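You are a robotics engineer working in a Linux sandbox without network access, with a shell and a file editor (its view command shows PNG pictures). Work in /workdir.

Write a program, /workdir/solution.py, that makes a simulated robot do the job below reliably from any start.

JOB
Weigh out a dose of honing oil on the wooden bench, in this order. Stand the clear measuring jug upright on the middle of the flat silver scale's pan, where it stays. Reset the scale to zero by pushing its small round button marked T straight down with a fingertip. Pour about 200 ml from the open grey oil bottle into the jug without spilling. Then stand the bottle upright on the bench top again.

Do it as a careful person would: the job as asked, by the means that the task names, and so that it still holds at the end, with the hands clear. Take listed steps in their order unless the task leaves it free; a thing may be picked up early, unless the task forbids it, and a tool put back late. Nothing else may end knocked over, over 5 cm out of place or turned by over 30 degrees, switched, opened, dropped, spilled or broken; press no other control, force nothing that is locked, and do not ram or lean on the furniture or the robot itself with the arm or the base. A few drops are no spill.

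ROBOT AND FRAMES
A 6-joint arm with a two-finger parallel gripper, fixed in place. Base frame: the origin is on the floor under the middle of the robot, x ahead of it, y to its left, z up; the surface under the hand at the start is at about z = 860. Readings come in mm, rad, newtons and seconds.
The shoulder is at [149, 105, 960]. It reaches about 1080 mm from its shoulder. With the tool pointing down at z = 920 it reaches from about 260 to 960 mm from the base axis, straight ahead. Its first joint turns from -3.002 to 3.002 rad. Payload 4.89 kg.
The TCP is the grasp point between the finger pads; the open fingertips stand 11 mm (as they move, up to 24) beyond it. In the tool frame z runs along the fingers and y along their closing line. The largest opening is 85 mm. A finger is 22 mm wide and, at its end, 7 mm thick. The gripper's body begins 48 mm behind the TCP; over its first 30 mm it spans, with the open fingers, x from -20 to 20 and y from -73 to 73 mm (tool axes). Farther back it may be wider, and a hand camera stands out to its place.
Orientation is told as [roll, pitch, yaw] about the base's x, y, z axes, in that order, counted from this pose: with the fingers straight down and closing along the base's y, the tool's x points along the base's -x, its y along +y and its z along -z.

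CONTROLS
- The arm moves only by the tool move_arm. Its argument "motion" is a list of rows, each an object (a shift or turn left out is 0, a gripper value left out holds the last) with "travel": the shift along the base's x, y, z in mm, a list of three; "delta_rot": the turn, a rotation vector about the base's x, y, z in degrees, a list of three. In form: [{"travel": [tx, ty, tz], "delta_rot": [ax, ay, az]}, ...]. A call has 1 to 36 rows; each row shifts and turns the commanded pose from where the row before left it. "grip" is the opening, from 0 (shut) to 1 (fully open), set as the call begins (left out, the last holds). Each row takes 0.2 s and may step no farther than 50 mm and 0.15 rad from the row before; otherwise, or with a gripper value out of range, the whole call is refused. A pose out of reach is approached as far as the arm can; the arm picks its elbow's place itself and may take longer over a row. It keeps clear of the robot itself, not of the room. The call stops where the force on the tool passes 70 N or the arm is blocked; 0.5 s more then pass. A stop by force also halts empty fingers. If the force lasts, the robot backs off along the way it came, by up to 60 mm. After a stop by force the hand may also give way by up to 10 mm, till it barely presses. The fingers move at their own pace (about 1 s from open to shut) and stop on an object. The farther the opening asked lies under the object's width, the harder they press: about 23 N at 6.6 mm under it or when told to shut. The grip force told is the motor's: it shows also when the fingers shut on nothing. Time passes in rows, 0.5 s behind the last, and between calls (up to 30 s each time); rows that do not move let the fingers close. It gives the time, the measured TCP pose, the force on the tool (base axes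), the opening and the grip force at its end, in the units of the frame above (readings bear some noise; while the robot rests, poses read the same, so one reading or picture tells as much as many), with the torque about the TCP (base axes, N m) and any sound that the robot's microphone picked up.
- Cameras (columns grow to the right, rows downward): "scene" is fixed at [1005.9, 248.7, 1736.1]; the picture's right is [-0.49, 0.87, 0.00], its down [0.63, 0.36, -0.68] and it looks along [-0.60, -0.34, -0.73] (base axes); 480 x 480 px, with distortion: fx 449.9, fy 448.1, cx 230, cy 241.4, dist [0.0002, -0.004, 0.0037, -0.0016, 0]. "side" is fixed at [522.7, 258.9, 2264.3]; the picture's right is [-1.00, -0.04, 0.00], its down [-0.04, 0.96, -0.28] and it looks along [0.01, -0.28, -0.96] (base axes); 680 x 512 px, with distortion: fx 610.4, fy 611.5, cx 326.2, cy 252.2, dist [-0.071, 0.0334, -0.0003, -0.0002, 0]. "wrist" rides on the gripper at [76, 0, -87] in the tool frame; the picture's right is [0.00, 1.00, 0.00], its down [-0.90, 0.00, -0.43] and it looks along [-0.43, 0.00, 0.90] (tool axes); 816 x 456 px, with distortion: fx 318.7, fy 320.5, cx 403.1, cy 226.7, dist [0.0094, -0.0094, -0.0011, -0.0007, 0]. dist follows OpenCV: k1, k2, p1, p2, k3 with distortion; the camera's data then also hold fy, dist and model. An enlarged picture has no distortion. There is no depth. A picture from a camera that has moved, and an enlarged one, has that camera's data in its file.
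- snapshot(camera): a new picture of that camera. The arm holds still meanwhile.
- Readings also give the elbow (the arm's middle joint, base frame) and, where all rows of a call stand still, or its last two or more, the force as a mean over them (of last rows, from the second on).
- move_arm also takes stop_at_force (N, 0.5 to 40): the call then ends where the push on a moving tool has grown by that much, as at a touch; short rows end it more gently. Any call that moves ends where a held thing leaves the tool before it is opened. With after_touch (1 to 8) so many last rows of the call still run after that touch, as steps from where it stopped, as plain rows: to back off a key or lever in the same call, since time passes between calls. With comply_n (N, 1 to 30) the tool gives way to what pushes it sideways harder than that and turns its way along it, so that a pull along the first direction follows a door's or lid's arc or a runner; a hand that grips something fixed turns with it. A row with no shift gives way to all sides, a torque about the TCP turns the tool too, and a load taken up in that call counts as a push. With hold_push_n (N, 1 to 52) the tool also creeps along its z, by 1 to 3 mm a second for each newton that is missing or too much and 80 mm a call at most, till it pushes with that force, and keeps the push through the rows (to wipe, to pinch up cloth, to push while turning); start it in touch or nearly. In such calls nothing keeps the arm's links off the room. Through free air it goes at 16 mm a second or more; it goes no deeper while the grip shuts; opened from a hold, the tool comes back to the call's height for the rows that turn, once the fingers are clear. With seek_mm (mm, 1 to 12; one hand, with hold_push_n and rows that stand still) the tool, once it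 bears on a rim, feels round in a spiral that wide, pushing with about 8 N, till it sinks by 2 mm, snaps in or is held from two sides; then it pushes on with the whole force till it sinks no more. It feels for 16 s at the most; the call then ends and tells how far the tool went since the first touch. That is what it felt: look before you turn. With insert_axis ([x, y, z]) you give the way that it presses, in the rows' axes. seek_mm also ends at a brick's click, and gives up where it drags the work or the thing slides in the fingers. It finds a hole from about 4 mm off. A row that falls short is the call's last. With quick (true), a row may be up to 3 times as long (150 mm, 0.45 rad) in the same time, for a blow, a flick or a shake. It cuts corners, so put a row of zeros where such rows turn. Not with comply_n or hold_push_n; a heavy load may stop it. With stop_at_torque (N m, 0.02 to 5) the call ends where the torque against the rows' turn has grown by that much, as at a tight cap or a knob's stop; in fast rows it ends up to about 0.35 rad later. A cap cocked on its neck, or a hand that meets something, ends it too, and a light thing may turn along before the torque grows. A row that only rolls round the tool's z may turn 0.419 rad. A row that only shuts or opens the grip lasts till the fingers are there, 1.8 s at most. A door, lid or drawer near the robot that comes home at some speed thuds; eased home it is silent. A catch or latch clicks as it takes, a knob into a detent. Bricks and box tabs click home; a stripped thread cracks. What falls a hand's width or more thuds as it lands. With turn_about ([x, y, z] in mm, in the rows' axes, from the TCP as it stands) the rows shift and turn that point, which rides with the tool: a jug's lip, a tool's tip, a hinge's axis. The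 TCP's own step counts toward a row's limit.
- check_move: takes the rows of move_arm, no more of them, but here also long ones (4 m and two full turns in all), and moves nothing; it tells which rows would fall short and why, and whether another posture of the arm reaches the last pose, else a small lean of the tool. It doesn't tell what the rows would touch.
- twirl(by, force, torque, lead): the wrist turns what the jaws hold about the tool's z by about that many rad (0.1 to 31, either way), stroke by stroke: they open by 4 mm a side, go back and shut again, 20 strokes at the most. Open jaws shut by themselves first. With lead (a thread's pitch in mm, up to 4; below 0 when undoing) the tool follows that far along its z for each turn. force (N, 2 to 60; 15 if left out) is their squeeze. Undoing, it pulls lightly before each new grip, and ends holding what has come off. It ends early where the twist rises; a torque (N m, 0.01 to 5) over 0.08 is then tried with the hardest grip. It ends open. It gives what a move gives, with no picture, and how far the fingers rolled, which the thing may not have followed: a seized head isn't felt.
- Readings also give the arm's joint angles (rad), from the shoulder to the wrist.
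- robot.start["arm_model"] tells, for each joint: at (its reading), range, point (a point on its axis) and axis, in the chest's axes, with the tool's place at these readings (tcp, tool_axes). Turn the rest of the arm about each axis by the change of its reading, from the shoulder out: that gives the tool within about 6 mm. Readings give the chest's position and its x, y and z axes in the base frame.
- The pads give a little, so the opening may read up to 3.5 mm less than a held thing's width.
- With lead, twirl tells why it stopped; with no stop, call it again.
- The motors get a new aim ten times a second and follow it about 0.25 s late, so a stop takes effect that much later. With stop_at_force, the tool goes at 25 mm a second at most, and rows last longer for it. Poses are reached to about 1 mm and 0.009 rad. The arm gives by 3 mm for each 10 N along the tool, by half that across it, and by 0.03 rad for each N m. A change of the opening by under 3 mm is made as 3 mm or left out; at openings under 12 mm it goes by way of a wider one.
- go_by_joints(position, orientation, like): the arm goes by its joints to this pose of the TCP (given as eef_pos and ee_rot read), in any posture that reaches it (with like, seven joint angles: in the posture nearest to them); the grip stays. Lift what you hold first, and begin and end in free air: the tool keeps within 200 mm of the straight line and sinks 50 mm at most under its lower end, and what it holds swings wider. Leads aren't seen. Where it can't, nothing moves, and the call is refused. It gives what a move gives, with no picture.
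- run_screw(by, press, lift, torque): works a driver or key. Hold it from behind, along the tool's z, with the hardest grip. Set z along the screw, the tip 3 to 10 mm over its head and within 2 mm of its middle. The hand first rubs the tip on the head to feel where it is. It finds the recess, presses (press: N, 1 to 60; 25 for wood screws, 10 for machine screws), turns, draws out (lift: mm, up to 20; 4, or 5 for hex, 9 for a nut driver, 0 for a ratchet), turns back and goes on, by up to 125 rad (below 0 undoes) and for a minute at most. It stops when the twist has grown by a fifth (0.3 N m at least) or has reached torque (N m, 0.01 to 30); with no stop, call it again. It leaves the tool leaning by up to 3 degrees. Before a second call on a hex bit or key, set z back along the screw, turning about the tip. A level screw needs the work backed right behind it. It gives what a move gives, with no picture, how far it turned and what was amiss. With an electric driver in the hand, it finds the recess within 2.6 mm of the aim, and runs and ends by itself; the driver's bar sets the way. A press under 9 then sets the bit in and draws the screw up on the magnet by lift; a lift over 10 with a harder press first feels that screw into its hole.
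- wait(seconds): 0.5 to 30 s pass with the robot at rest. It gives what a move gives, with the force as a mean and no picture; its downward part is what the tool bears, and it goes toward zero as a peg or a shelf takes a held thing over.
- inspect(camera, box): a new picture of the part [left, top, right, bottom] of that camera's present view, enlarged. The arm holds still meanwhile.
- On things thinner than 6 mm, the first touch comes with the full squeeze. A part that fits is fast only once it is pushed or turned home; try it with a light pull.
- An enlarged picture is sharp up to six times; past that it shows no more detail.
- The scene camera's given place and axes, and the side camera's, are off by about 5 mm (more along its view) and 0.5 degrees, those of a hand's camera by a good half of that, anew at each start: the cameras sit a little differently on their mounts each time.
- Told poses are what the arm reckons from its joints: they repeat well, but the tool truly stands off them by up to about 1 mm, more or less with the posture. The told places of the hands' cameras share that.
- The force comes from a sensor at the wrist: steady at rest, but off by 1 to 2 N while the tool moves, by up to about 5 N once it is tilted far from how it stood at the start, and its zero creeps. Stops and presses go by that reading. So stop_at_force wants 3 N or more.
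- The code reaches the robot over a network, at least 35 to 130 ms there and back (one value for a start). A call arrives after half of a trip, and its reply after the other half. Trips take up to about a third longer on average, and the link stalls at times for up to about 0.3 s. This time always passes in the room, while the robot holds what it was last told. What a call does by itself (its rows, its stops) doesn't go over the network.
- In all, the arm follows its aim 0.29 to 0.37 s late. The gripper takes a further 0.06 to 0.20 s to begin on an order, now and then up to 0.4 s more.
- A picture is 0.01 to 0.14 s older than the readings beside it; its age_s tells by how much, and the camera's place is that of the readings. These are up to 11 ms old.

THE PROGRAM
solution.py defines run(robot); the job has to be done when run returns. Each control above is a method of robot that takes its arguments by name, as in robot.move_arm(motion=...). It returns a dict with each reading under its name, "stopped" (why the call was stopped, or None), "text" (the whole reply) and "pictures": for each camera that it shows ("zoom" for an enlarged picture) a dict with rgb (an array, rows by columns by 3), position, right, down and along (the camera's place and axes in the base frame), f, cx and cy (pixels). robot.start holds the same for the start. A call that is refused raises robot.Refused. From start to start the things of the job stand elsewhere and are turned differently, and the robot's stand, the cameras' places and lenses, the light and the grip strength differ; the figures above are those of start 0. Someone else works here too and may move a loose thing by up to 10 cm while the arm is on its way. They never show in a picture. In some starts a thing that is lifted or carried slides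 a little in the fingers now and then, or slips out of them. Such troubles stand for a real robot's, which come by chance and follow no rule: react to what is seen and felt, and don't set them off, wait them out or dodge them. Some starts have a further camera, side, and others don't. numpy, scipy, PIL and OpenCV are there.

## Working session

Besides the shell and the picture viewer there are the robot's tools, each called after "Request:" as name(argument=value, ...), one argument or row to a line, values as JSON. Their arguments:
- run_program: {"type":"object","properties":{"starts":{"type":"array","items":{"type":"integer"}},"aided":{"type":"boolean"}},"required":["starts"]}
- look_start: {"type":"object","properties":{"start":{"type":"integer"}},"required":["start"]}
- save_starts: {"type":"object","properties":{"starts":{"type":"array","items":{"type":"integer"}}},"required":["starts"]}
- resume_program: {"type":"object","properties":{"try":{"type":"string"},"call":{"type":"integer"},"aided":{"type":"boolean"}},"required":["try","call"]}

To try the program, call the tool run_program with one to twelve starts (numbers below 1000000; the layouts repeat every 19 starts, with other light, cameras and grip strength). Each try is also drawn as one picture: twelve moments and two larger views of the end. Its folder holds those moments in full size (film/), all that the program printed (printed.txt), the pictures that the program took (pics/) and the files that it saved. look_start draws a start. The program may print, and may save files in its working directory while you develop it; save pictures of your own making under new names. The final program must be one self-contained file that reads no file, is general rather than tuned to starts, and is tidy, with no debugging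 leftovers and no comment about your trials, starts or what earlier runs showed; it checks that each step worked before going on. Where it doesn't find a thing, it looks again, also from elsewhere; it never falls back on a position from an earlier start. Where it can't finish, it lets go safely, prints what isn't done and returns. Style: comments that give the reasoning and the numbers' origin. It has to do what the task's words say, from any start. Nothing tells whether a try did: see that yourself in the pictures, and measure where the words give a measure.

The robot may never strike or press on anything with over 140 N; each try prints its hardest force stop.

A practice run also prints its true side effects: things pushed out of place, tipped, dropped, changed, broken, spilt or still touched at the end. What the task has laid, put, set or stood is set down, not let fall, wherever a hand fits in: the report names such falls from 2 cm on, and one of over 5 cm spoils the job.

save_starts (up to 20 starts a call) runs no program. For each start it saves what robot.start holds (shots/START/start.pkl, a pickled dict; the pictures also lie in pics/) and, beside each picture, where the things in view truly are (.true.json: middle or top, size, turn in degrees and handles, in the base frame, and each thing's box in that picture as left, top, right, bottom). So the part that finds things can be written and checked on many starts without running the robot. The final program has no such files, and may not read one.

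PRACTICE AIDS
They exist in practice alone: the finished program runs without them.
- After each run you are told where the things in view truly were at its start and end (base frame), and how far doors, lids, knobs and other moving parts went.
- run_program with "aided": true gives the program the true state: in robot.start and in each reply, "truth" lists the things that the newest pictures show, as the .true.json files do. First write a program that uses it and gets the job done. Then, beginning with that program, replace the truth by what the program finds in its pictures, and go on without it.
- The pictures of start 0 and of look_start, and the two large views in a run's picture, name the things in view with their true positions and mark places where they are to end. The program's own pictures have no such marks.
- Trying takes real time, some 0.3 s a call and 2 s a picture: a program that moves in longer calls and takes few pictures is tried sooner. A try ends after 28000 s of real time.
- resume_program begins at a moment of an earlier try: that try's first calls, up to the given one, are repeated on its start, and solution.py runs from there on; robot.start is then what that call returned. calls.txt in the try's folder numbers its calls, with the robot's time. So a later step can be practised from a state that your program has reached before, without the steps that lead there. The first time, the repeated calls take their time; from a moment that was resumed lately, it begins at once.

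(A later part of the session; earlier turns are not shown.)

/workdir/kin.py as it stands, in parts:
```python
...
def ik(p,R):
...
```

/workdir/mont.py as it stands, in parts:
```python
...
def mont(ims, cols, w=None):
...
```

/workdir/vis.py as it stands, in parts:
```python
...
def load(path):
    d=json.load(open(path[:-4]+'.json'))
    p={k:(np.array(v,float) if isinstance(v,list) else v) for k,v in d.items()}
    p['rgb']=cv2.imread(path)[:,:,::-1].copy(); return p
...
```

View /workdir/v/a.png

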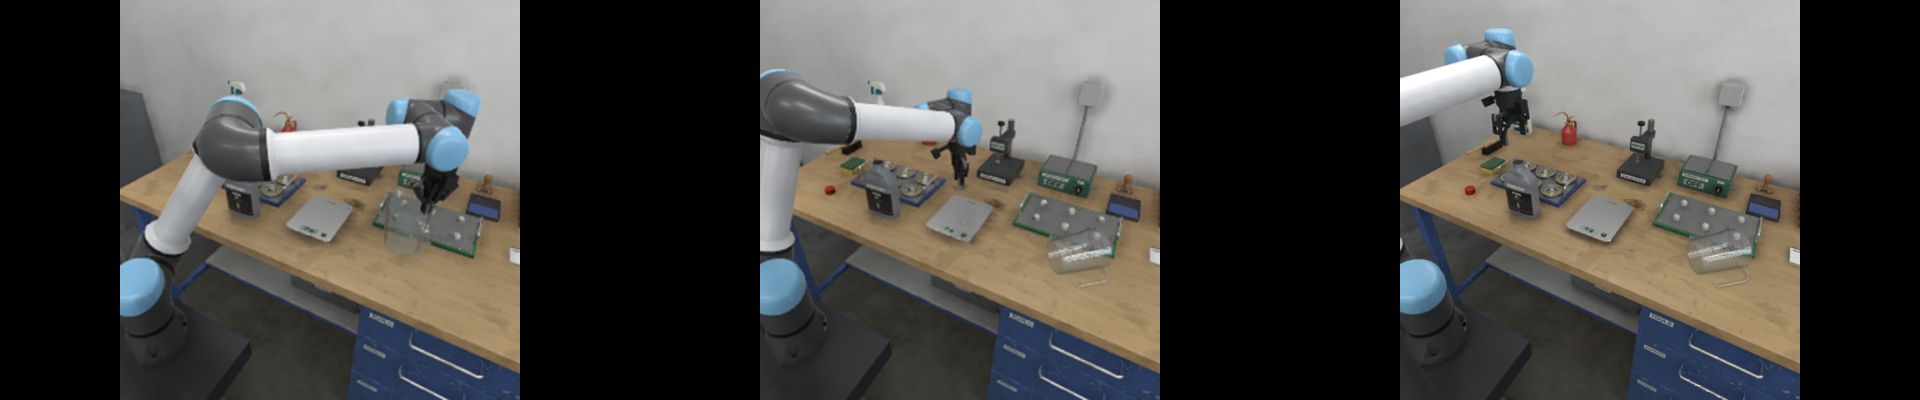

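```bash
cd /workdir; cat > lay.py <<'E'
import json,glob,numpy as np
L=[]
for i in range(19):
    th={}
    for f in glob.glob(f'/workdir/shots/{i}/pics/*.true.json'):
        for t in json.load(open(f))['things']: th[t['name']]=t
    L.append(dict(B=np.array(th['honing oil bottle']['centre'][:2]+[860.]),by=th['honing oil bottle']['yaw'],S=np.array(th['parts scale pan']['top']),J=np.array(th['measuring jug']['centre']),jy=th['measuring jug']['yaw'],bench=th['checking bench top']['top']))
E
cat > s3.py <<'E'
from s2 import *; from lay import L
def spheres(p,R,q):
    z=R[:,2]; W=p-242*z; r=np.array([np.cos(q[0]),np.sin(q[0]),0]); t=np.array([-r[1],r[0],0]); k=np.cross(t,z); k/=np.linalg.norm(k); V=W+100*k
    E=np.array([60,0,960])+425*(np.sin(q[1])*r+np.cos(q[1])*np.array([0,0,1]))+7*t; U=V-127*t
    S=[(p+R@[0,s*55,zz],22) for s in(-1,1) for zz in(0,-30,-60)]+[(p-d*z,46) for d in(95,140,190,242,265)]+[(p+R@[80,0,-100],26)]
    S+=[(V+k*a,50) for a in(-50,0,20)]+[(V-t*a,52) for a in(60,127,145)]+[(U+(E-U)*a,48) for a in(.2,.4,.6,.8)]
    return np.array([s[0] for s in S]),np.array([s[1] for s in S])
def ok(p,R,S):
    q=ik(p,R)
    if q is None: return 'r'
    if q[2]<.35: return 'r'
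    if q[2]>2.62: return 'n'
    if not .4<q[4]<2.52: return 's'
    if abs(q[5])>2.98: return '6'
    C,r=spheres(p,R,q)
    d=np.hypot(np.maximum(0,np.hypot(*(C[:,:2]-S[:2]).T)-70),np.maximum(0,C[:,2]-1023))
    if (d<r+10).any(): return 'j'
    if (C[:,2]-r<860+45).any(): return 'b'
    return '+' if q[5]>0 else '-'
if __name__=='__main__':
  for flip,phi in((180,20),(180,30),(0,20),(0,35)):
    print(flip,phi,'heading -180..170')
    for i,l in enumerate(L):
        s=''
        for h in range(-180,180,10):
            R=Rz(h)@Ry(-(90-phi))@Rz(flip)@R0; G=l['B']+Rz(h)@[-20,0,130]
            c=[ok(G-d*R[:,2],R,l['S']) for d in(0,70)]
            c=c[0] if c[0] not in '+-' else c[1]
            own=abs((h-l['by']+90)%180-90)<=5
            s+= f'[{c}]' if own else c
        print('%2d'%i,s)
E
python3 s3.py
```

```text
180 20 heading -180..170
 0 rrrrrrr[-]-sssssss--666nnss[s]s+++++++rr
 1 rrrrr----s[s]ssss--666nnnsssjj[j]jjjjjrr
 2 +---------ssss[s]ssnnnnnnnns++++++[+]+++
 3 rrrrrrrrrssssss[s]--666+++sss+++++r[r]rr
 4 --------ssss[n]nnnrrrrrn++++++++[j]jjj--
 5 +rrrrrr----sss[s]ss--66nnnnsss++++[+]+++
 6 jjjj--sssssssn[n]nnnnnn+++++++++++[j]jjj
 7 rrrrrrr[-]sssssss-6666+++ss[s]+jjjjjjrrr
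 8 ---[-]-----ssssss--6nnn[n]nss++++jjj++++
 9 -[-][-]------sssssnnnnn[r][n]nn++++++++jjj++
10 +----[-]----ssssssnnnnnnn[n]n+++++++++++
11 --------s[s]sssss-nnnnnnns+++[+]jjjj++++
12 rrr----ssssss--66[6]nnnsss++++jjjjjjj[r]
13 rrrrrrrr[-]sssssss--666+++ss[s]++++++rrr
14 rrrrrrrrsss[s]sss--666+++sss+jj[j]jjrrrr
15 -------[-]-ssssnnnnrrrrrn++[+]+++++++++-
16 jj-----sssssss[n]nnnnnnn+++++++++j[j]jjj
17 rrrr-----[s]sssss--66nnnnss++[+]+jjj++++
18 [-]--------ssssss-nn[n]nnnnss+++++++++++
180 30 heading -180..170
 0 rrrrrr-[-]--sssss---66+++++[+]+++++++++r
 1 rrrr------[s]sss---66nnn++++++[j]jjj+++r
 2 +----------sss[s]s-nnnnnnn++++++++[+]+++
 3 rrrrrrrrr-sssss[-]--666+++++++++++r[r]rr
 4 ---------sss[n]nnnnrrrr+++++++++[+]+++--
 5 ++----------ss[s]s---66nnn++++++++[+]+++
 6 jj-----sssss-n[n]nnnnn++++++++++++[+]-jj
 7 rrrrrr-[-]-sssss---66++++++[+]+++jjjrrrr
 8 ---[-]------ssss---6nnn[n]++++++++++++++
 9 -[-][-]-------ssssnnnnn[n][n]nn+++++++++++++
10 +----[-]-----sssss-nnnnnn[n]++++++++++++
11 ---------[s]ssss--nnnnnnn++++[+]++++++++
12 rr------ssss---66[n]n+++++++++++jjjjr[r]
13 rrrrrrr-[-]-sssss---66++++++[+]++++++rrr
14 rrrrrrrr-ss[s]ss---66+++++++++j[j]jrrrrr
15 -------[-]--ssssnnnnrrrr+++[+]+++++++++-
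16 --------sssss-[n]nnnnnn+++++++++++[+]jjj
17 ---------[-]ssss---66nnn+++++[+]++++++++
18 [-]---------ssss---6[n]nnnn+++++++++++++
0 20 heading -180..170
 0 66666rr[+]+sssssss+++nnnnss[s]s------666
 1 6666r++++s[s]ssss+++nnnnnsssjj[j]jjjj666
 2 666666++++ssss[s]ssnnnnnnnns------[-]666
 3 rrrrrrrrrssssss[s]+++-----sss-----r[r]rr
 4 666+++++ssss[n]nnnrrrrrn-------6[6]66666
 5 666666r++++sss[s]ss++nnnnnnsss----[-]-66
 6 6jjj++sssssssn[n]nnnnnn--------666[6]666
 7 rrrrrrr[+]sssssss+++-----ss[s]-jjjjj6rrr
 8 666[6]+++++ssssss++nnnn[n]nss----jjj6666
 9 6[6][6]6+++++sssssnnnnn[r][n]nn--------66666
10 66666[+]++++ssssssnnnnnnn[n]n-------6666
11 6666++++s[s]sssss+nnnnnnns---[-]jjjj6666
12 66r++++ssssss+++n[n]nnnsss----jjj6666[6]
13 rrrrrrrr[+]sssssss+++-----ss[s]------r6r
14 rrrrrrrrsss[s]sss+++-----sss-jj[j]jjrrrr
15 6666+++[+]+ssssnnnnrrrrrn--[-]----666666
16 66+++++sssssss[n]nnnnnnn--------66[6]666
17 6666+++++[s]sssss++nnnnnnss--[-]-jjj6666
18 [6]666+++++ssssss+nn[n]nnnnss-------6666
0 35 heading -180..170
 0 666rr++[+]++++ss+++++------[-]---------6
 1 666+++++++[+]ss+++++----------[j]jjjj-66
 2 6666++++++++ss[s]+++nnnnnn--------[-]--6
 3 rrrrrrrr++++ss+[+]+++-------------r[r]rr
 4 6+++++++++ss[s]nnnnrrrr---------[j]66666
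 5 66666++++++++s[s]+++++-nn---------[-]---
 6 jjj+++++ss+++n[n]nnnnn----------66[6]66j
 7 rrrrrr+[+]++ss++++++-------[-]--jjjjrr6r
 8 666[+]+++++++ss++++nnnn[n]------------66
 9 6[6][+]++++++++ss++nnnn[n][n]nn--------jj666
10 6666+[+]++++++sss++nnnnnn[n]----------66
11 66+++++++[+]+ss++++nnnnn-----[-]jjjj-666
12 6++++++++ss+++++-[-]-----------jjj666[6]
13 666rrrr+[+]+++ss+++++-------[-]-------r6
14 rrrrrrr+++s[s]++++++---------jj[j]jrrrrr
15 66+++++[+]+++sssnnnnrrrr---[-]------6666
16 6++++++++ss+++[n]nnnnnn----------6[6]666
17 666++++++[+]+ss+++++nnnn-----[-]-jjj--66
18 [6]66++++++++ss++++n[n]nnn------------66
```

```bash
cd /workdir
cat > data.py <<'E'
import pickle,glob,re,numpy as np
def runs():
    for f in sorted(glob.glob('/workdir/runs/*/data.pkl')):
        yield f.split('/')[-2], pickle.load(open(f,'rb'))
def ev(d): return np.array([np.cos(np.radians(d)),np.sin(np.radians(d)),0])
def jugtrue(T):
    j=T['measuring jug']; return (np.array(j['centre'])-16*ev(j['yaw']))[:2], j['yaw']
E
python3 - <<'E'
from data import *; from mont import mont; import cv2
ims=[]
for n,d in list(runs())[:12:3]:
    for k in (0,1):
        p=d[k][1]; im=cv2.GaussianBlur(p['rgb'].astype(np.float32),(0,0),1)+4
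        s=np.log(im[...,0]/im[...,2]); m=np.median(s[(s>.25)&(s<1.2)])
        if k==0: ims.append(p['rgb'][:330,:,::-1])
        if k==0: ims.append(np.clip(s/m*400-200,0,255).astype(np.uint8)[:330])
cv2.imwrite('v/a.png',mont(ims,2))
E
```

```text
(no output)
```

View /workdir/v/a.png

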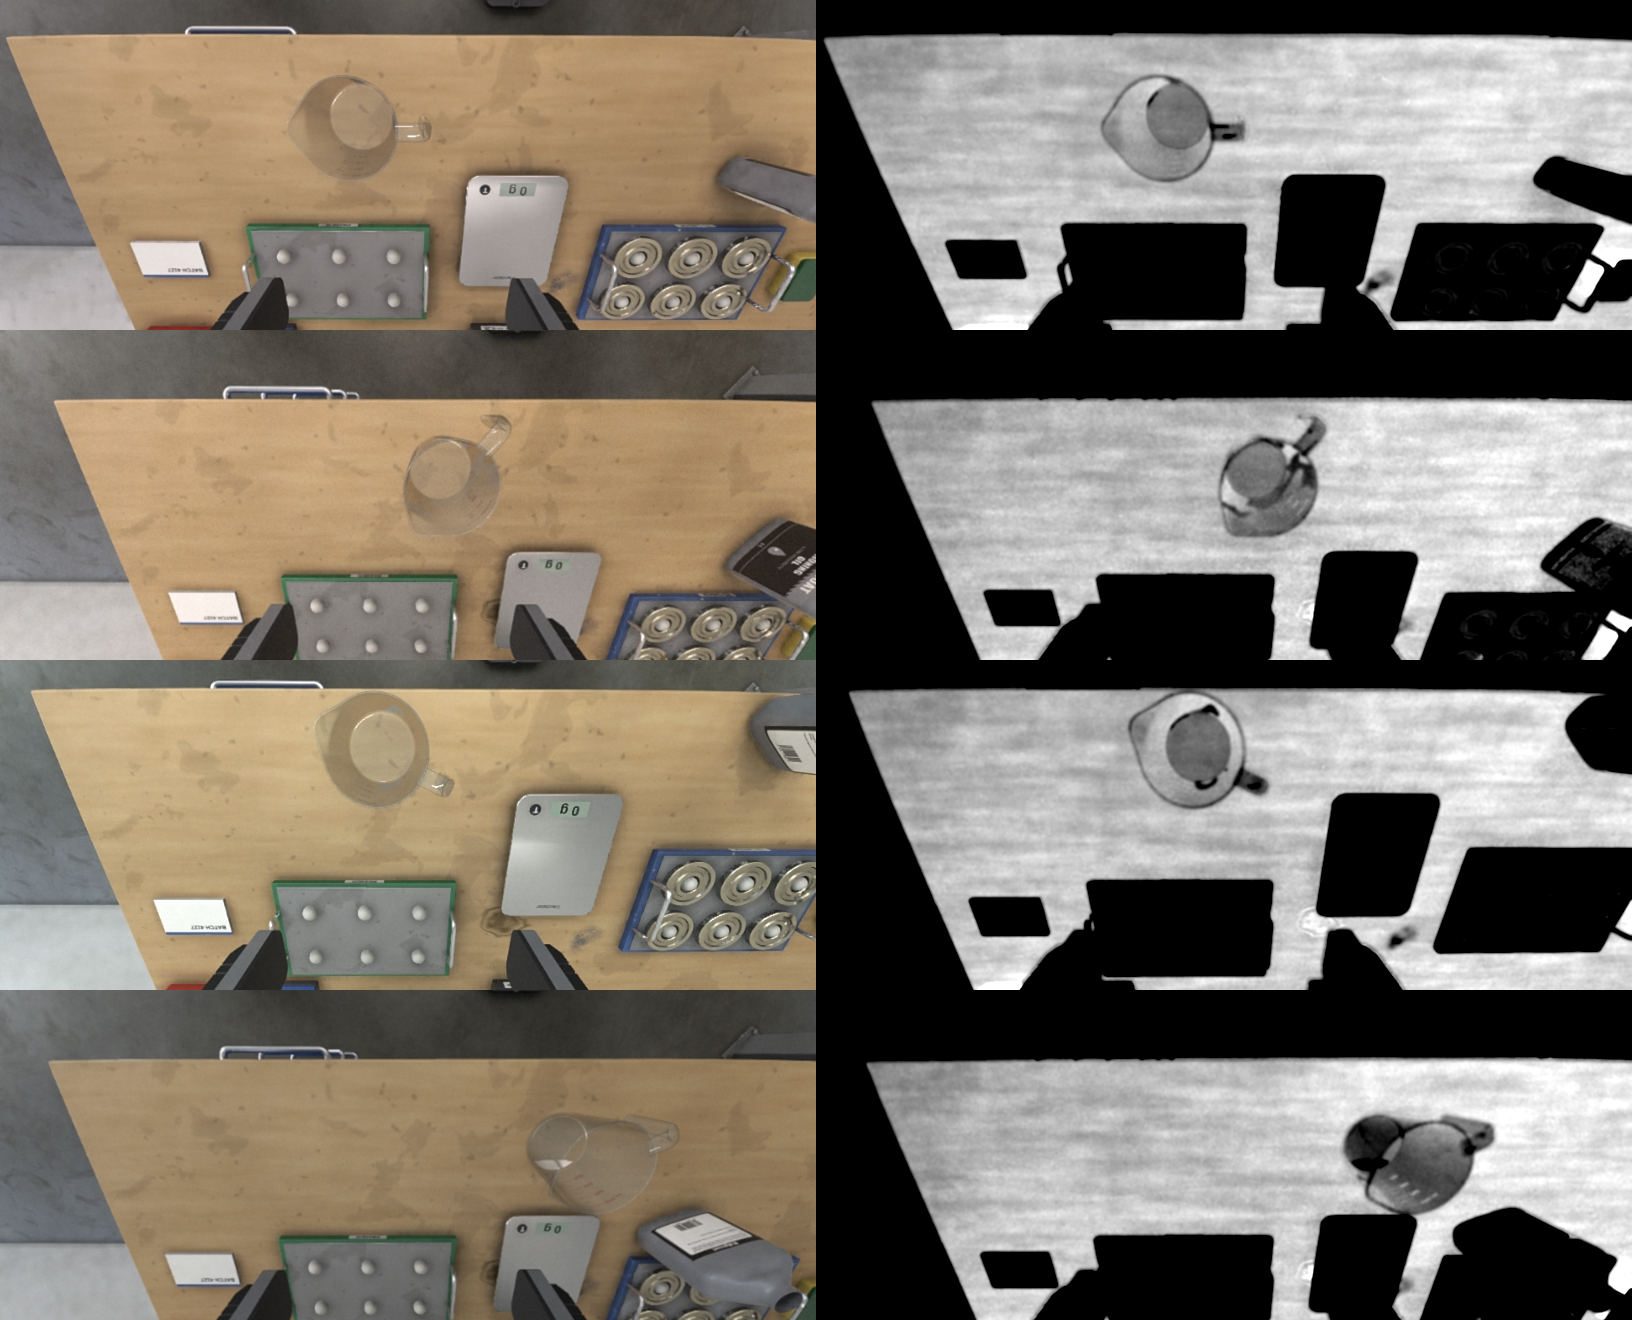

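```bash
cd /workdir && ls && cat devlib.py kin.py s2.py s3.py
```

```text
__pycache__
collect.py
collect2.py
data.py
devlib.py
kin.py
lay.py
m1.py
mont.py
pics
runs
s2.py
s3.py
search1.py
shots
solution.py
start0
summ.py
v
vis.py
import numpy as np, pickle, time
from scipy.spatial.transform import Rotation as Rot
R0=np.diag([-1.,1,-1])
def rot(v): return Rot.from_rotvec(v).as_matrix()
def Rz(d): return rot([0,0,np.radians(d)])
def Ry(d): return rot([0,np.radians(d),0])
def Rx(d): return rot([np.radians(d),0,0])
class Arm:
    def __init__(s,robot):
        s.r=robot; s.last=robot.start; s.n=0
    @property
    def p(s): return np.array(s.last['eef_pos'],float)
    @property
    def R(s): return Rot.from_euler('xyz',s.last['ee_rot']).as_matrix()@R0
    def show(s,tag=''):
        l=s.last
        print(tag,'t',l['time_s'],l['eef_pos'],l['ee_rot'],'F',l['wrist_force'],'M',l['moment'],'gap',l['finger_gap'],l['finger_force'],l['stopped'],l.get('joint angles'),list(l.get('pictures',{})))
    def call(s,**k):
        s.last=s.r.move_arm(**k); return s.last
    def go(s,p,R=None,step=40,astep=0.12,**k):
        R=s.R if R is None else R
        d=np.array(p,float)-s.p; w=Rot.from_matrix(R@s.R.T).as_rotvec()
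        n=int(max(1,np.ceil(np.linalg.norm(d)/step),np.ceil(np.linalg.norm(w)/astep)))
        rows=[dict(travel=(d/n).tolist(),delta_rot=np.degrees(w/n).tolist())]*n
        for i in range(0,n,36):
            s.call(motion=rows[i:i+36],**k)
            if s.last['stopped']: break
        return s.last
    def grip(s,g):
        return s.call(motion=[{}],grip=g)
def truth(r):
    t=r['truth']
    if isinstance(t,dict): t=t.get('things',t)
    return {x['name']:x for x in t}
def save(name,o): pickle.dump(o,open(name+'.pkl','wb'))
CAMP=np.array([76.,0,-87])
def look(a,target,dist,pitch,yaw,**k):
    """camera looks at target from dist; pitch 0 = straight down, 90 = level; yaw = heading"""
    R=Rz(yaw)@Ry(25.5-pitch)@R0
    al=R@np.array([-0.4305,0,0.9026])
    cam=np.array(target,float)-dist*al
    return a.go(cam-R@CAMP,R,**k)
def proj(pic,P):
    d=np.asarray(P,float)-pic['position']
    z=d@pic['along']
    return np.stack([pic['cx']+pic['f']*(d@pic['right'])/z,pic['cy']+pic.get('fy',pic['f'])*(d@pic['down'])/z],-1)
def zoom_at(robot,pic,cam,P,rad):
    c=proj(pic,P); z=(np.array(P)-pic['position'])@pic['along']; h=rad*pic['f']/z
    H,W=pic['rgb'].shape[:2]
    w=h*W/H
    box=[max(0,c[0]-w),max(0,c[1]-h),min(W,c[0]+w),min(H,c[1]+h)]
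    return robot.inspect(camera=cam,box=[int(b) for b in box])['pictures']['zoom']
import numpy as np
from devlib import *
def ik(p,R):
    z=R[:,2]; W=p-242*z-np.array([60,0,960.])
    d=np.hypot(W[0],W[1])
    if d<140: return None
    q1=np.arctan2(W[1],W[0])-np.arcsin(134.2/d)
    r=np.array([np.cos(q1),np.sin(q1),0]); t=np.array([-r[1],r[0],0])
    k=np.cross(t,z); k/=np.linalg.norm(k)
    V=W+100*k; a,b=V@r,V[2]
    c=(a*a+b*b-425**2-392.2**2)/(2*425*392.2)
    if abs(c)>1: return None
    q3=np.arccos(c); q2=np.arctan2(a,b)-np.arctan2(392.2*np.sin(q3),425+392.2*c)
    q4=q2+q3-np.arctan2(k[2],-k@r)
    return np.array([q1,q2,q3,q4,np.arccos(t@z),np.arctan2(np.cross(k,R[:,0])@z,k@R[:,0])])
ZS=np.array([0,5,145,152,160,170,180,190,197,210.])
A=np.array([56,58.5,58.5,56,50,40,29,19.5,17,17]); Bt=np.array([27,29,29,28,26,23.5,21,18,17,17]); N=np.array([4,4,4,4,3.7,3.3,2.8,2.3,2,2])
def inside(P,m=0):
    z=P[...,2]
    a=np.interp(z,ZS,A)+m; b=np.interp(z,ZS,Bt)+m; n=np.interp(z,ZS,N)
    return (z>-m)&(z<210+m)&((abs(P[...,0])/a)**n+(abs(P[...,1])/b)**n<1)
def surf(dz=5,na=40):
    z=np.arange(0,211,dz)[:,None]; t=np.linspace(0,2*np.pi,na,endpoint=False)[None]
    a=np.interp(z,ZS,A); b=np.interp(z,ZS,Bt); n=np.interp(z,ZS,N)
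    return np.stack([a*np.sign(np.cos(t))*abs(np.cos(t))**(2/n),b*np.sign(np.sin(t))*abs(np.sin(t))**(2/n),z+0*t],-1).reshape(-1,3)
g=np.stack(np.meshgrid(np.arange(-59,60,2.),np.arange(-29,30,2.),np.arange(1,210,2.),indexing='ij'),-1).reshape(-1,3)
VOX=g[inside(g,-1.2)]
def held(beta,th):
    d=np.array([np.cos(np.radians(beta)),np.sin(np.radians(beta)),0]); up=np.cos(np.radians(th))*np.array([0,0,1])-np.sin(np.radians(th))*d
    m=VOX@up<(16*d+[0,0,210])@up
    return m.sum()*8e-3, VOX[m].mean(0)
if __name__=='__main__':
    for p,e in (([620.4,54.1,1037.7],[0.058,1.197,1.81]),([607.8,215.7,999.3],[0.016,1.305,1.258]),([361.9,277.2,1040.9],[-0.002,-0.864,-0.337])):
        print(ik(np.array(p),Rot.from_euler('xyz',e).as_matrix()@R0).round(3))
    print(len(VOX)*8e-3)
    for b in (0,30,45,60,90): print(b,[(th,int(held(b,th)[0])) for th in range(30,95,5)])
from kin import *
import itertools
SP=surf(4,48); SP=np.vstack([SP]+[SP[-48:]+[0,0,k] for k in(5,9,13)])
def ev(d): return np.array([np.cos(np.radians(d)),np.sin(np.radians(d)),0])
def body(beta,gam,th): return Rz(gam)@Ry(th)@Rz(-beta)
def lipheight(beta,th,f=-15,m=14):
    P=(SP-(17*ev(beta)+[0,0,223]))@body(beta,0,th).T+[f,0,0]
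    r=np.hypot(P[:,0],P[:,1]); dr=abs(r-60); s=dr<m
    return (np.sqrt(m*m-dr[s]**2)-P[s,2]).max()
DISP=np.array([[-102.5+a,b,0] for a in(-11,11) for b in(-28,0,28)])
PANS=[(590,-180),(816,-130),(810,-130),(768,-241),(704,-80),(645,-180)]
def margin(phi,tx,tz,beta,gam,th,h,flip=180):
    Rb=body(beta,gam,th); lip=np.array([0,0,145+h])-15*ev(gam); o=lip-Rb@(17*ev(beta)+[0,0,223])
    R=Rb@Ry(-(90-phi))@Rz(flip)@R0; p=o+Rb@[tx,0,tz]; c=p+R@CAMP
    d=(DISP-c)@R; zz=d@[-.4305,0,.9026]; u=d[:,1]/zz; v=d@[-.9026,0,-.4305]/zz
    if (zz<=0).any(): return -99,p,R,0
    m=min(np.degrees(np.arctan(1.2)-np.arctan(abs(u).max())),np.degrees(np.arctan(.66)+np.arctan(v.min())),np.degrees(np.min(np.arctan(.22+np.maximum(0,abs(u)-.6)*.5)-np.arctan(v))))
    if m<0: return m,p,R,0
    D=(DISP-c); D/=np.linalg.norm(D,axis=1)[:,None]
    Q=SP[SP[:,2]<=210]@Rb.T+o-c; Q/=np.linalg.norm(Q,axis=1)[:,None]
    t=np.linspace(10,200,60)[:,None,None]
    if inside((c+t*D-o)@Rb).any(): return -1,p,R,0
    m=min(m,np.degrees(np.arccos((D@Q.T).max())))
    k=(145-c[2])/D[:,2]; X=c+k[:,None]*D
    return m,p,R,np.hypot(X[:,0],X[:,1]).min()
if __name__=='__main__':
  TH=(66,76,86)
  for flip in (0,180):
   res=[]
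   for beta in range(0,91,10):
    H={th:max(25,lipheight(beta,th)) for th in TH}
    for phi,(tx,tz) in itertools.product((10,20,25,30,40,50),((-22,100),(-22,115),(-22,130))):
        if flip and phi>30: continue
        best=[]
        for th in TH:
            best.append(max((round(margin(phi,tx,tz,beta,gam,th,H[th],flip)[0],1),gam) for gam in range(-90,91,10)))
        res.append((min(best)[0],flip,'beta',beta,'phi',phi,'tz',tz,best))
   for r in sorted(res,reverse=True)[:16]: print(*r)
from s2 import *; from lay import L
def spheres(p,R,q):
    z=R[:,2]; W=p-242*z; r=np.array([np.cos(q[0]),np.sin(q[0]),0]); t=np.array([-r[1],r[0],0]); k=np.cross(t,z); k/=np.linalg.norm(k); V=W+100*k
    E=np.array([60,0,960])+425*(np.sin(q[1])*r+np.cos(q[1])*np.array([0,0,1]))+7*t; U=V-127*t
    S=[(p+R@[0,s*55,zz],22) for s in(-1,1) for zz in(0,-30,-60)]+[(p-d*z,46) for d in(95,140,190,242,265)]+[(p+R@[80,0,-100],26)]
    S+=[(V+k*a,50) for a in(-50,0,20)]+[(V-t*a,52) for a in(60,127,145)]+[(U+(E-U)*a,48) for a in(.2,.4,.6,.8)]
    return np.array([s[0] for s in S]),np.array([s[1] for s in S])
def ok(p,R,S):
    q=ik(p,R)
    if q is None: return 'r'
    if q[2]<.35: return 'r'
    if q[2]>2.62: return 'n'
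    if not .4<q[4]<2.52: return 's'
    if abs(q[5])>2.98: return '6'
    C,r=spheres(p,R,q)
    d=np.hypot(np.maximum(0,np.hypot(*(C[:,:2]-S[:2]).T)-70),np.maximum(0,C[:,2]-1023))
    if (d<r+10).any(): return 'j'
    if (C[:,2]-r<860+45).any(): return 'b'
    return '+' if q[5]>0 else '-'
if __name__=='__main__':
  for flip,phi in((180,20),(180,30),(0,20),(0,35)):
    print(flip,phi,'heading -180..170')
    for i,l in enumerate(L):
        s=''
        for h in range(-180,180,10):
            R=Rz(h)@Ry(-(90-phi))@Rz(flip)@R0; G=l['B']+Rz(h)@[-20,0,130]
            c=[ok(G-d*R[:,2],R,l['S']) for d in(0,70)]
            c=c[0] if c[0] not in '+-' else c[1]
            own=abs((h-l['by']+90)%180-90)<=5
            s+= f'[{c}]' if own else c
        print('%2d'%i,s)
```

```bash
cd /workdir && cat lay.py vis.py data.py mont.py collect2.py; ls runs
```

```text
import json,glob,numpy as np
L=[]
for i in range(19):
    th={}
    for f in glob.glob(f'/workdir/shots/{i}/pics/*.true.json'):
        for t in json.load(open(f))['things']: th[t['name']]=t
    L.append(dict(B=np.array(th['honing oil bottle']['centre'][:2]+[860.]),by=th['honing oil bottle']['yaw'],S=np.array(th['parts scale pan']['top']),J=np.array(th['measuring jug']['centre']),jy=th['measuring jug']['yaw'],bench=th['checking bench top']['top']))
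import cv2, json, numpy as np, pickle
def load(path):
    d=json.load(open(path[:-4]+'.json'))
    p={k:(np.array(v,float) if isinstance(v,list) else v) for k,v in d.items()}
    p['rgb']=cv2.imread(path)[:,:,::-1].copy(); return p
def proj(pic,P):
    d=np.asarray(P,float)-pic['position']; z=d@pic['along']
    x=(d@pic['right'])/z; y=(d@pic['down'])/z
    if 'dist' in pic:
        k1,k2,p1,p2,k3=pic['dist']; r2=x*x+y*y; k=1+r2*(k1+r2*(k2+r2*k3))
        x,y=x*k+2*p1*x*y+p2*(r2+2*x*x), y*k+p1*(r2+2*y*y)+2*p2*x*y
    return np.stack([pic['cx']+pic['f']*x,pic['cy']+pic.get('fy',pic['f'])*y],-1)
def ray(pic,u,v): return pic['along']+pic['right']*(u-pic['cx'])/pic['f']+pic['down']*(v-pic['cy'])/pic.get('fy',pic['f'])
def onz(pic,u,v,z):
    r=ray(pic,u,v); return pic['position']+r*(z-pic['position'][2])/r[2]
def plane(pic,o,ex,ey,xr,yr,s=3):
    X,Y=np.meshgrid(np.arange(xr[0],xr[1],1/s),np.arange(yr[0],yr[1],1/s))
    uv=proj(pic,np.array(o)+X[...,None]*np.array(ex)+Y[...,None]*np.array(ey)).astype(np.float32)
    im=cv2.remap(pic['rgb'],uv[...,0],uv[...,1],cv2.INTER_CUBIC)[:,:,::-1].copy()
    for x in range(int(np.ceil(xr[0]/20))*20,int(xr[1]),20):
        u=int((x-xr[0])*s); cv2.line(im,(u,0),(u,8),(0,255,0)); cv2.putText(im,str(x),(u-10,20),0,.35,(0,255,0))
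        for y in range(int(np.ceil(yr[0]/20))*20,int(yr[1]),20):
            cv2.circle(im,(u,int((y-yr[0])*s)),1,(0,255,0),-1)
    for y in range(int(np.ceil(yr[0]/20))*20,int(yr[1]),20):
        v=int((y-yr[0])*s); cv2.putText(im,str(y),(0,v+4),0,.35,(0,255,0))
    return im
import pickle,glob,re,numpy as np
def runs():
    for f in sorted(glob.glob('/workdir/runs/*/data.pkl')):
        yield f.split('/')[-2], pickle.load(open(f,'rb'))
def ev(d): return np.array([np.cos(np.radians(d)),np.sin(np.radians(d)),0])
def jugtrue(T):
    j=T['measuring jug']; return (np.array(j['centre'])-16*ev(j['yaw']))[:2], j['yaw']
import cv2, numpy as np, sys
def mont(ims, cols, w=None):
    if w: ims=[cv2.resize(i,(w,int(i.shape[0]*w/i.shape[1])),interpolation=cv2.INTER_AREA) for i in ims]
    H=max(i.shape[0] for i in ims); W=max(i.shape[1] for i in ims)
    rows=(len(ims)+cols-1)//cols
    o=np.zeros((rows*H,cols*W,3),np.uint8)
    for k,i in enumerate(ims):
        if i.ndim==2: i=cv2.cvtColor(i,cv2.COLOR_GRAY2BGR)
        o[k//cols*H:k//cols*H+i.shape[0],k%cols*W:k%cols*W+i.shape[1]]=i
    return o
if __name__=='__main__':
    out=sys.argv[1]; cols=int(sys.argv[2]); w=int(sys.argv[3])
    ims=[]
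    for f in sys.argv[4:]:
        i=cv2.imread(f); cv2.putText(i,f[-34:],(3,14),0,0.5,(0,255,255),1); ims.append(i)
    cv2.imwrite(out,mont(ims,cols,w or None))
import sys,os,time
sys.path.insert(0,'/workdir')
from devlib import *
def ev(d): return np.array([np.cos(np.radians(d)),np.sin(np.radians(d)),0])
def run(robot):
    a=Arm(robot); T=truth(robot.start); data=[]
    def snap(tag):
        r=robot.snapshot(camera='wrist'); T.update(truth(r)); data.append((tag,r['pictures']['wrist'],dict(T))); return r['pictures']['wrist']
    def zoom(tag,p,P,rad): data.append((tag,zoom_at(robot,p,'wrist',P,rad),dict(T)))
    def tr(n='honing oil bottle'):
        t=truth(a.last).get(n); return t and (t['centre'],t['yaw'],t['tilt'])
    for y in (-400,-100,200):
        a.go([520,y,1300],R0); snap('survey')
    S=np.array(T['parts scale pan']['top'])
    a.go(S+[-30,0,340],R0); p=snap('scale'); zoom('scalez',p,S+[-17,0,0],140)
    for k in range(2):
        j=T['measuring jug']; J=np.array(j['centre'])-16*ev(j['yaw']); J[2]=1005
        a.go(J+[76-55,0,270-87]+np.random.uniform(-12,12,3),R0); p=snap('jug'); zoom('jugz',p,J,130)
        if T['measuring jug']['centre']==j['centre']: break
        print('jug moved',j['centre'],T['measuring jug']['centre'])
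    for k in range(2):
        b=T['honing oil bottle']; B=np.array(b['centre']); B[2]=860
        a.go(B+[76-40,0,350]+np.random.uniform(-12,12,3),R0); p=snap('bottle'); zoom('bottlez',p,B+[0,0,150],110)
        if T['honing oil bottle']['centre']==b['centre']: break
        print('bottle moved',b['centre'],T['honing oil bottle']['centre'])
    save('data',data)

    def inhand(n,tag):
        t=truth(a.last).get(n)
        if t is None: print(tag,'none'); return None
        v=(np.array(t['centre'])-a.p)@a.R
        log.append((tag,a.last['time_s'],v.round().tolist(),t['tilt'],t['foot_top_z'][0],a.last['finger_gap'],a.last['wrist_force'][2],a.last.get('heard'),a.last['stopped']))
        return v
    def report():
        V=np.array([l[2] for l in log])
        if np.ptp(V,axis=0).max()>7:
            for l in log: print(*l)
        else: print('steady',log[0])
    for k in range(3):
        j=T['measuring jug']; J=np.array(j['centre'])-16*ev(j['yaw']); J[2]=1005
        dy=(-45-j['yaw']+180)%360-180
        yaw=min((j['yaw']+180*k for k in range(-2,3)),key=lambda y:max(abs(y+55),abs(y+dy+25)))
        az=j['yaw']+90
        R=rot(np.radians(3.35)*ev(az+90))@Rz(yaw)@R0
        G=J+56.5*ev(az)+[0,0,-20]
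        a.go([G[0],G[1],1200],R0,grip=.5);a.go(G+[0,0,120],R); a.go(G+[0,0,50],R); snap('pinch')
        if T['measuring jug']['centre']==j['centre']: break
        print('jug moved late',j['centre'],T['measuring jug']['centre'])
    a.go(G,R,step=15); a.grip(0); log=[]; snap('held')
    for z in (10,30,60,100):
        a.go(G+[0,0,z],R,step=15); inhand('measuring jug','up')
    S=np.array(T['parts scale pan']['top'])
    for f in (.25,.5,.75,1):
        d=Rz(dy*f); G2=(J+[0,0,100])*(1-f)+f*(S+[0,0,200])+d@(G-J); a.go(G2,d@R); inhand('measuring jug','go')
    snap('held'); a.go(G2-[0,0,45],step=15); inhand('measuring jug','down')
    a.go(a.p-[0,0,16],step=2,stop_at_force=4); report()
    a.grip(.5); a.go(a.p+[0,0,150],step=30)
    a.go(S+[-30,0,370],R0,grip=1); p=snap('onscale'); zoom('onscalez',p,S+[-17,0,70],140)
    for k in range(3):
        b=T['honing oil bottle']; B=np.array(b['centre']); B[2]=860; yaw=(b['yaw']+90)%180-90; R=Rz(yaw)@R0
        a.go(B+[0,0,350],R);a.go(B+[0,0,280],R); snap('neck')
        if T['honing oil bottle']['centre']==b['centre']: break
        print('bottle moved late',b['centre'],T['honing oil bottle']['centre'])
    save('data',data)
    a.go(B+[0,0,218],R,step=15); a.last=robot.wait(seconds=1); f0=a.last['mean force'][2]
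    a.grip(0); log=[]
    a.go(B+[0,0,230],R,step=5); a.last=robot.wait(seconds=1); print('WEIGHT',round(f0-a.last['mean force'][2],2),a.last['finger_force'])
    for v in ((0,0,245),(0,0,275),(0,0,330),(-60,60,330),(-100,120,330),(-60,60,330),(0,0,330),(0,0,235)):
        a.go(B+v,R,step=10); inhand('honing oil bottle','b')
    report()
    a.go(B+[0,0,210],R,step=3,stop_at_force=9); a.grip(1); a.go(B+[0,0,300],R)
002_start0
003_start0
004_start0
005_start0
006_start0
007_start18
008_start0
008_start1
008_start2
008_start3
008_start4
008_start5
009_start0
010_start0
011_start10
011_start11
011_start13
011_start14
011_start7
011_start8
011_start9
```

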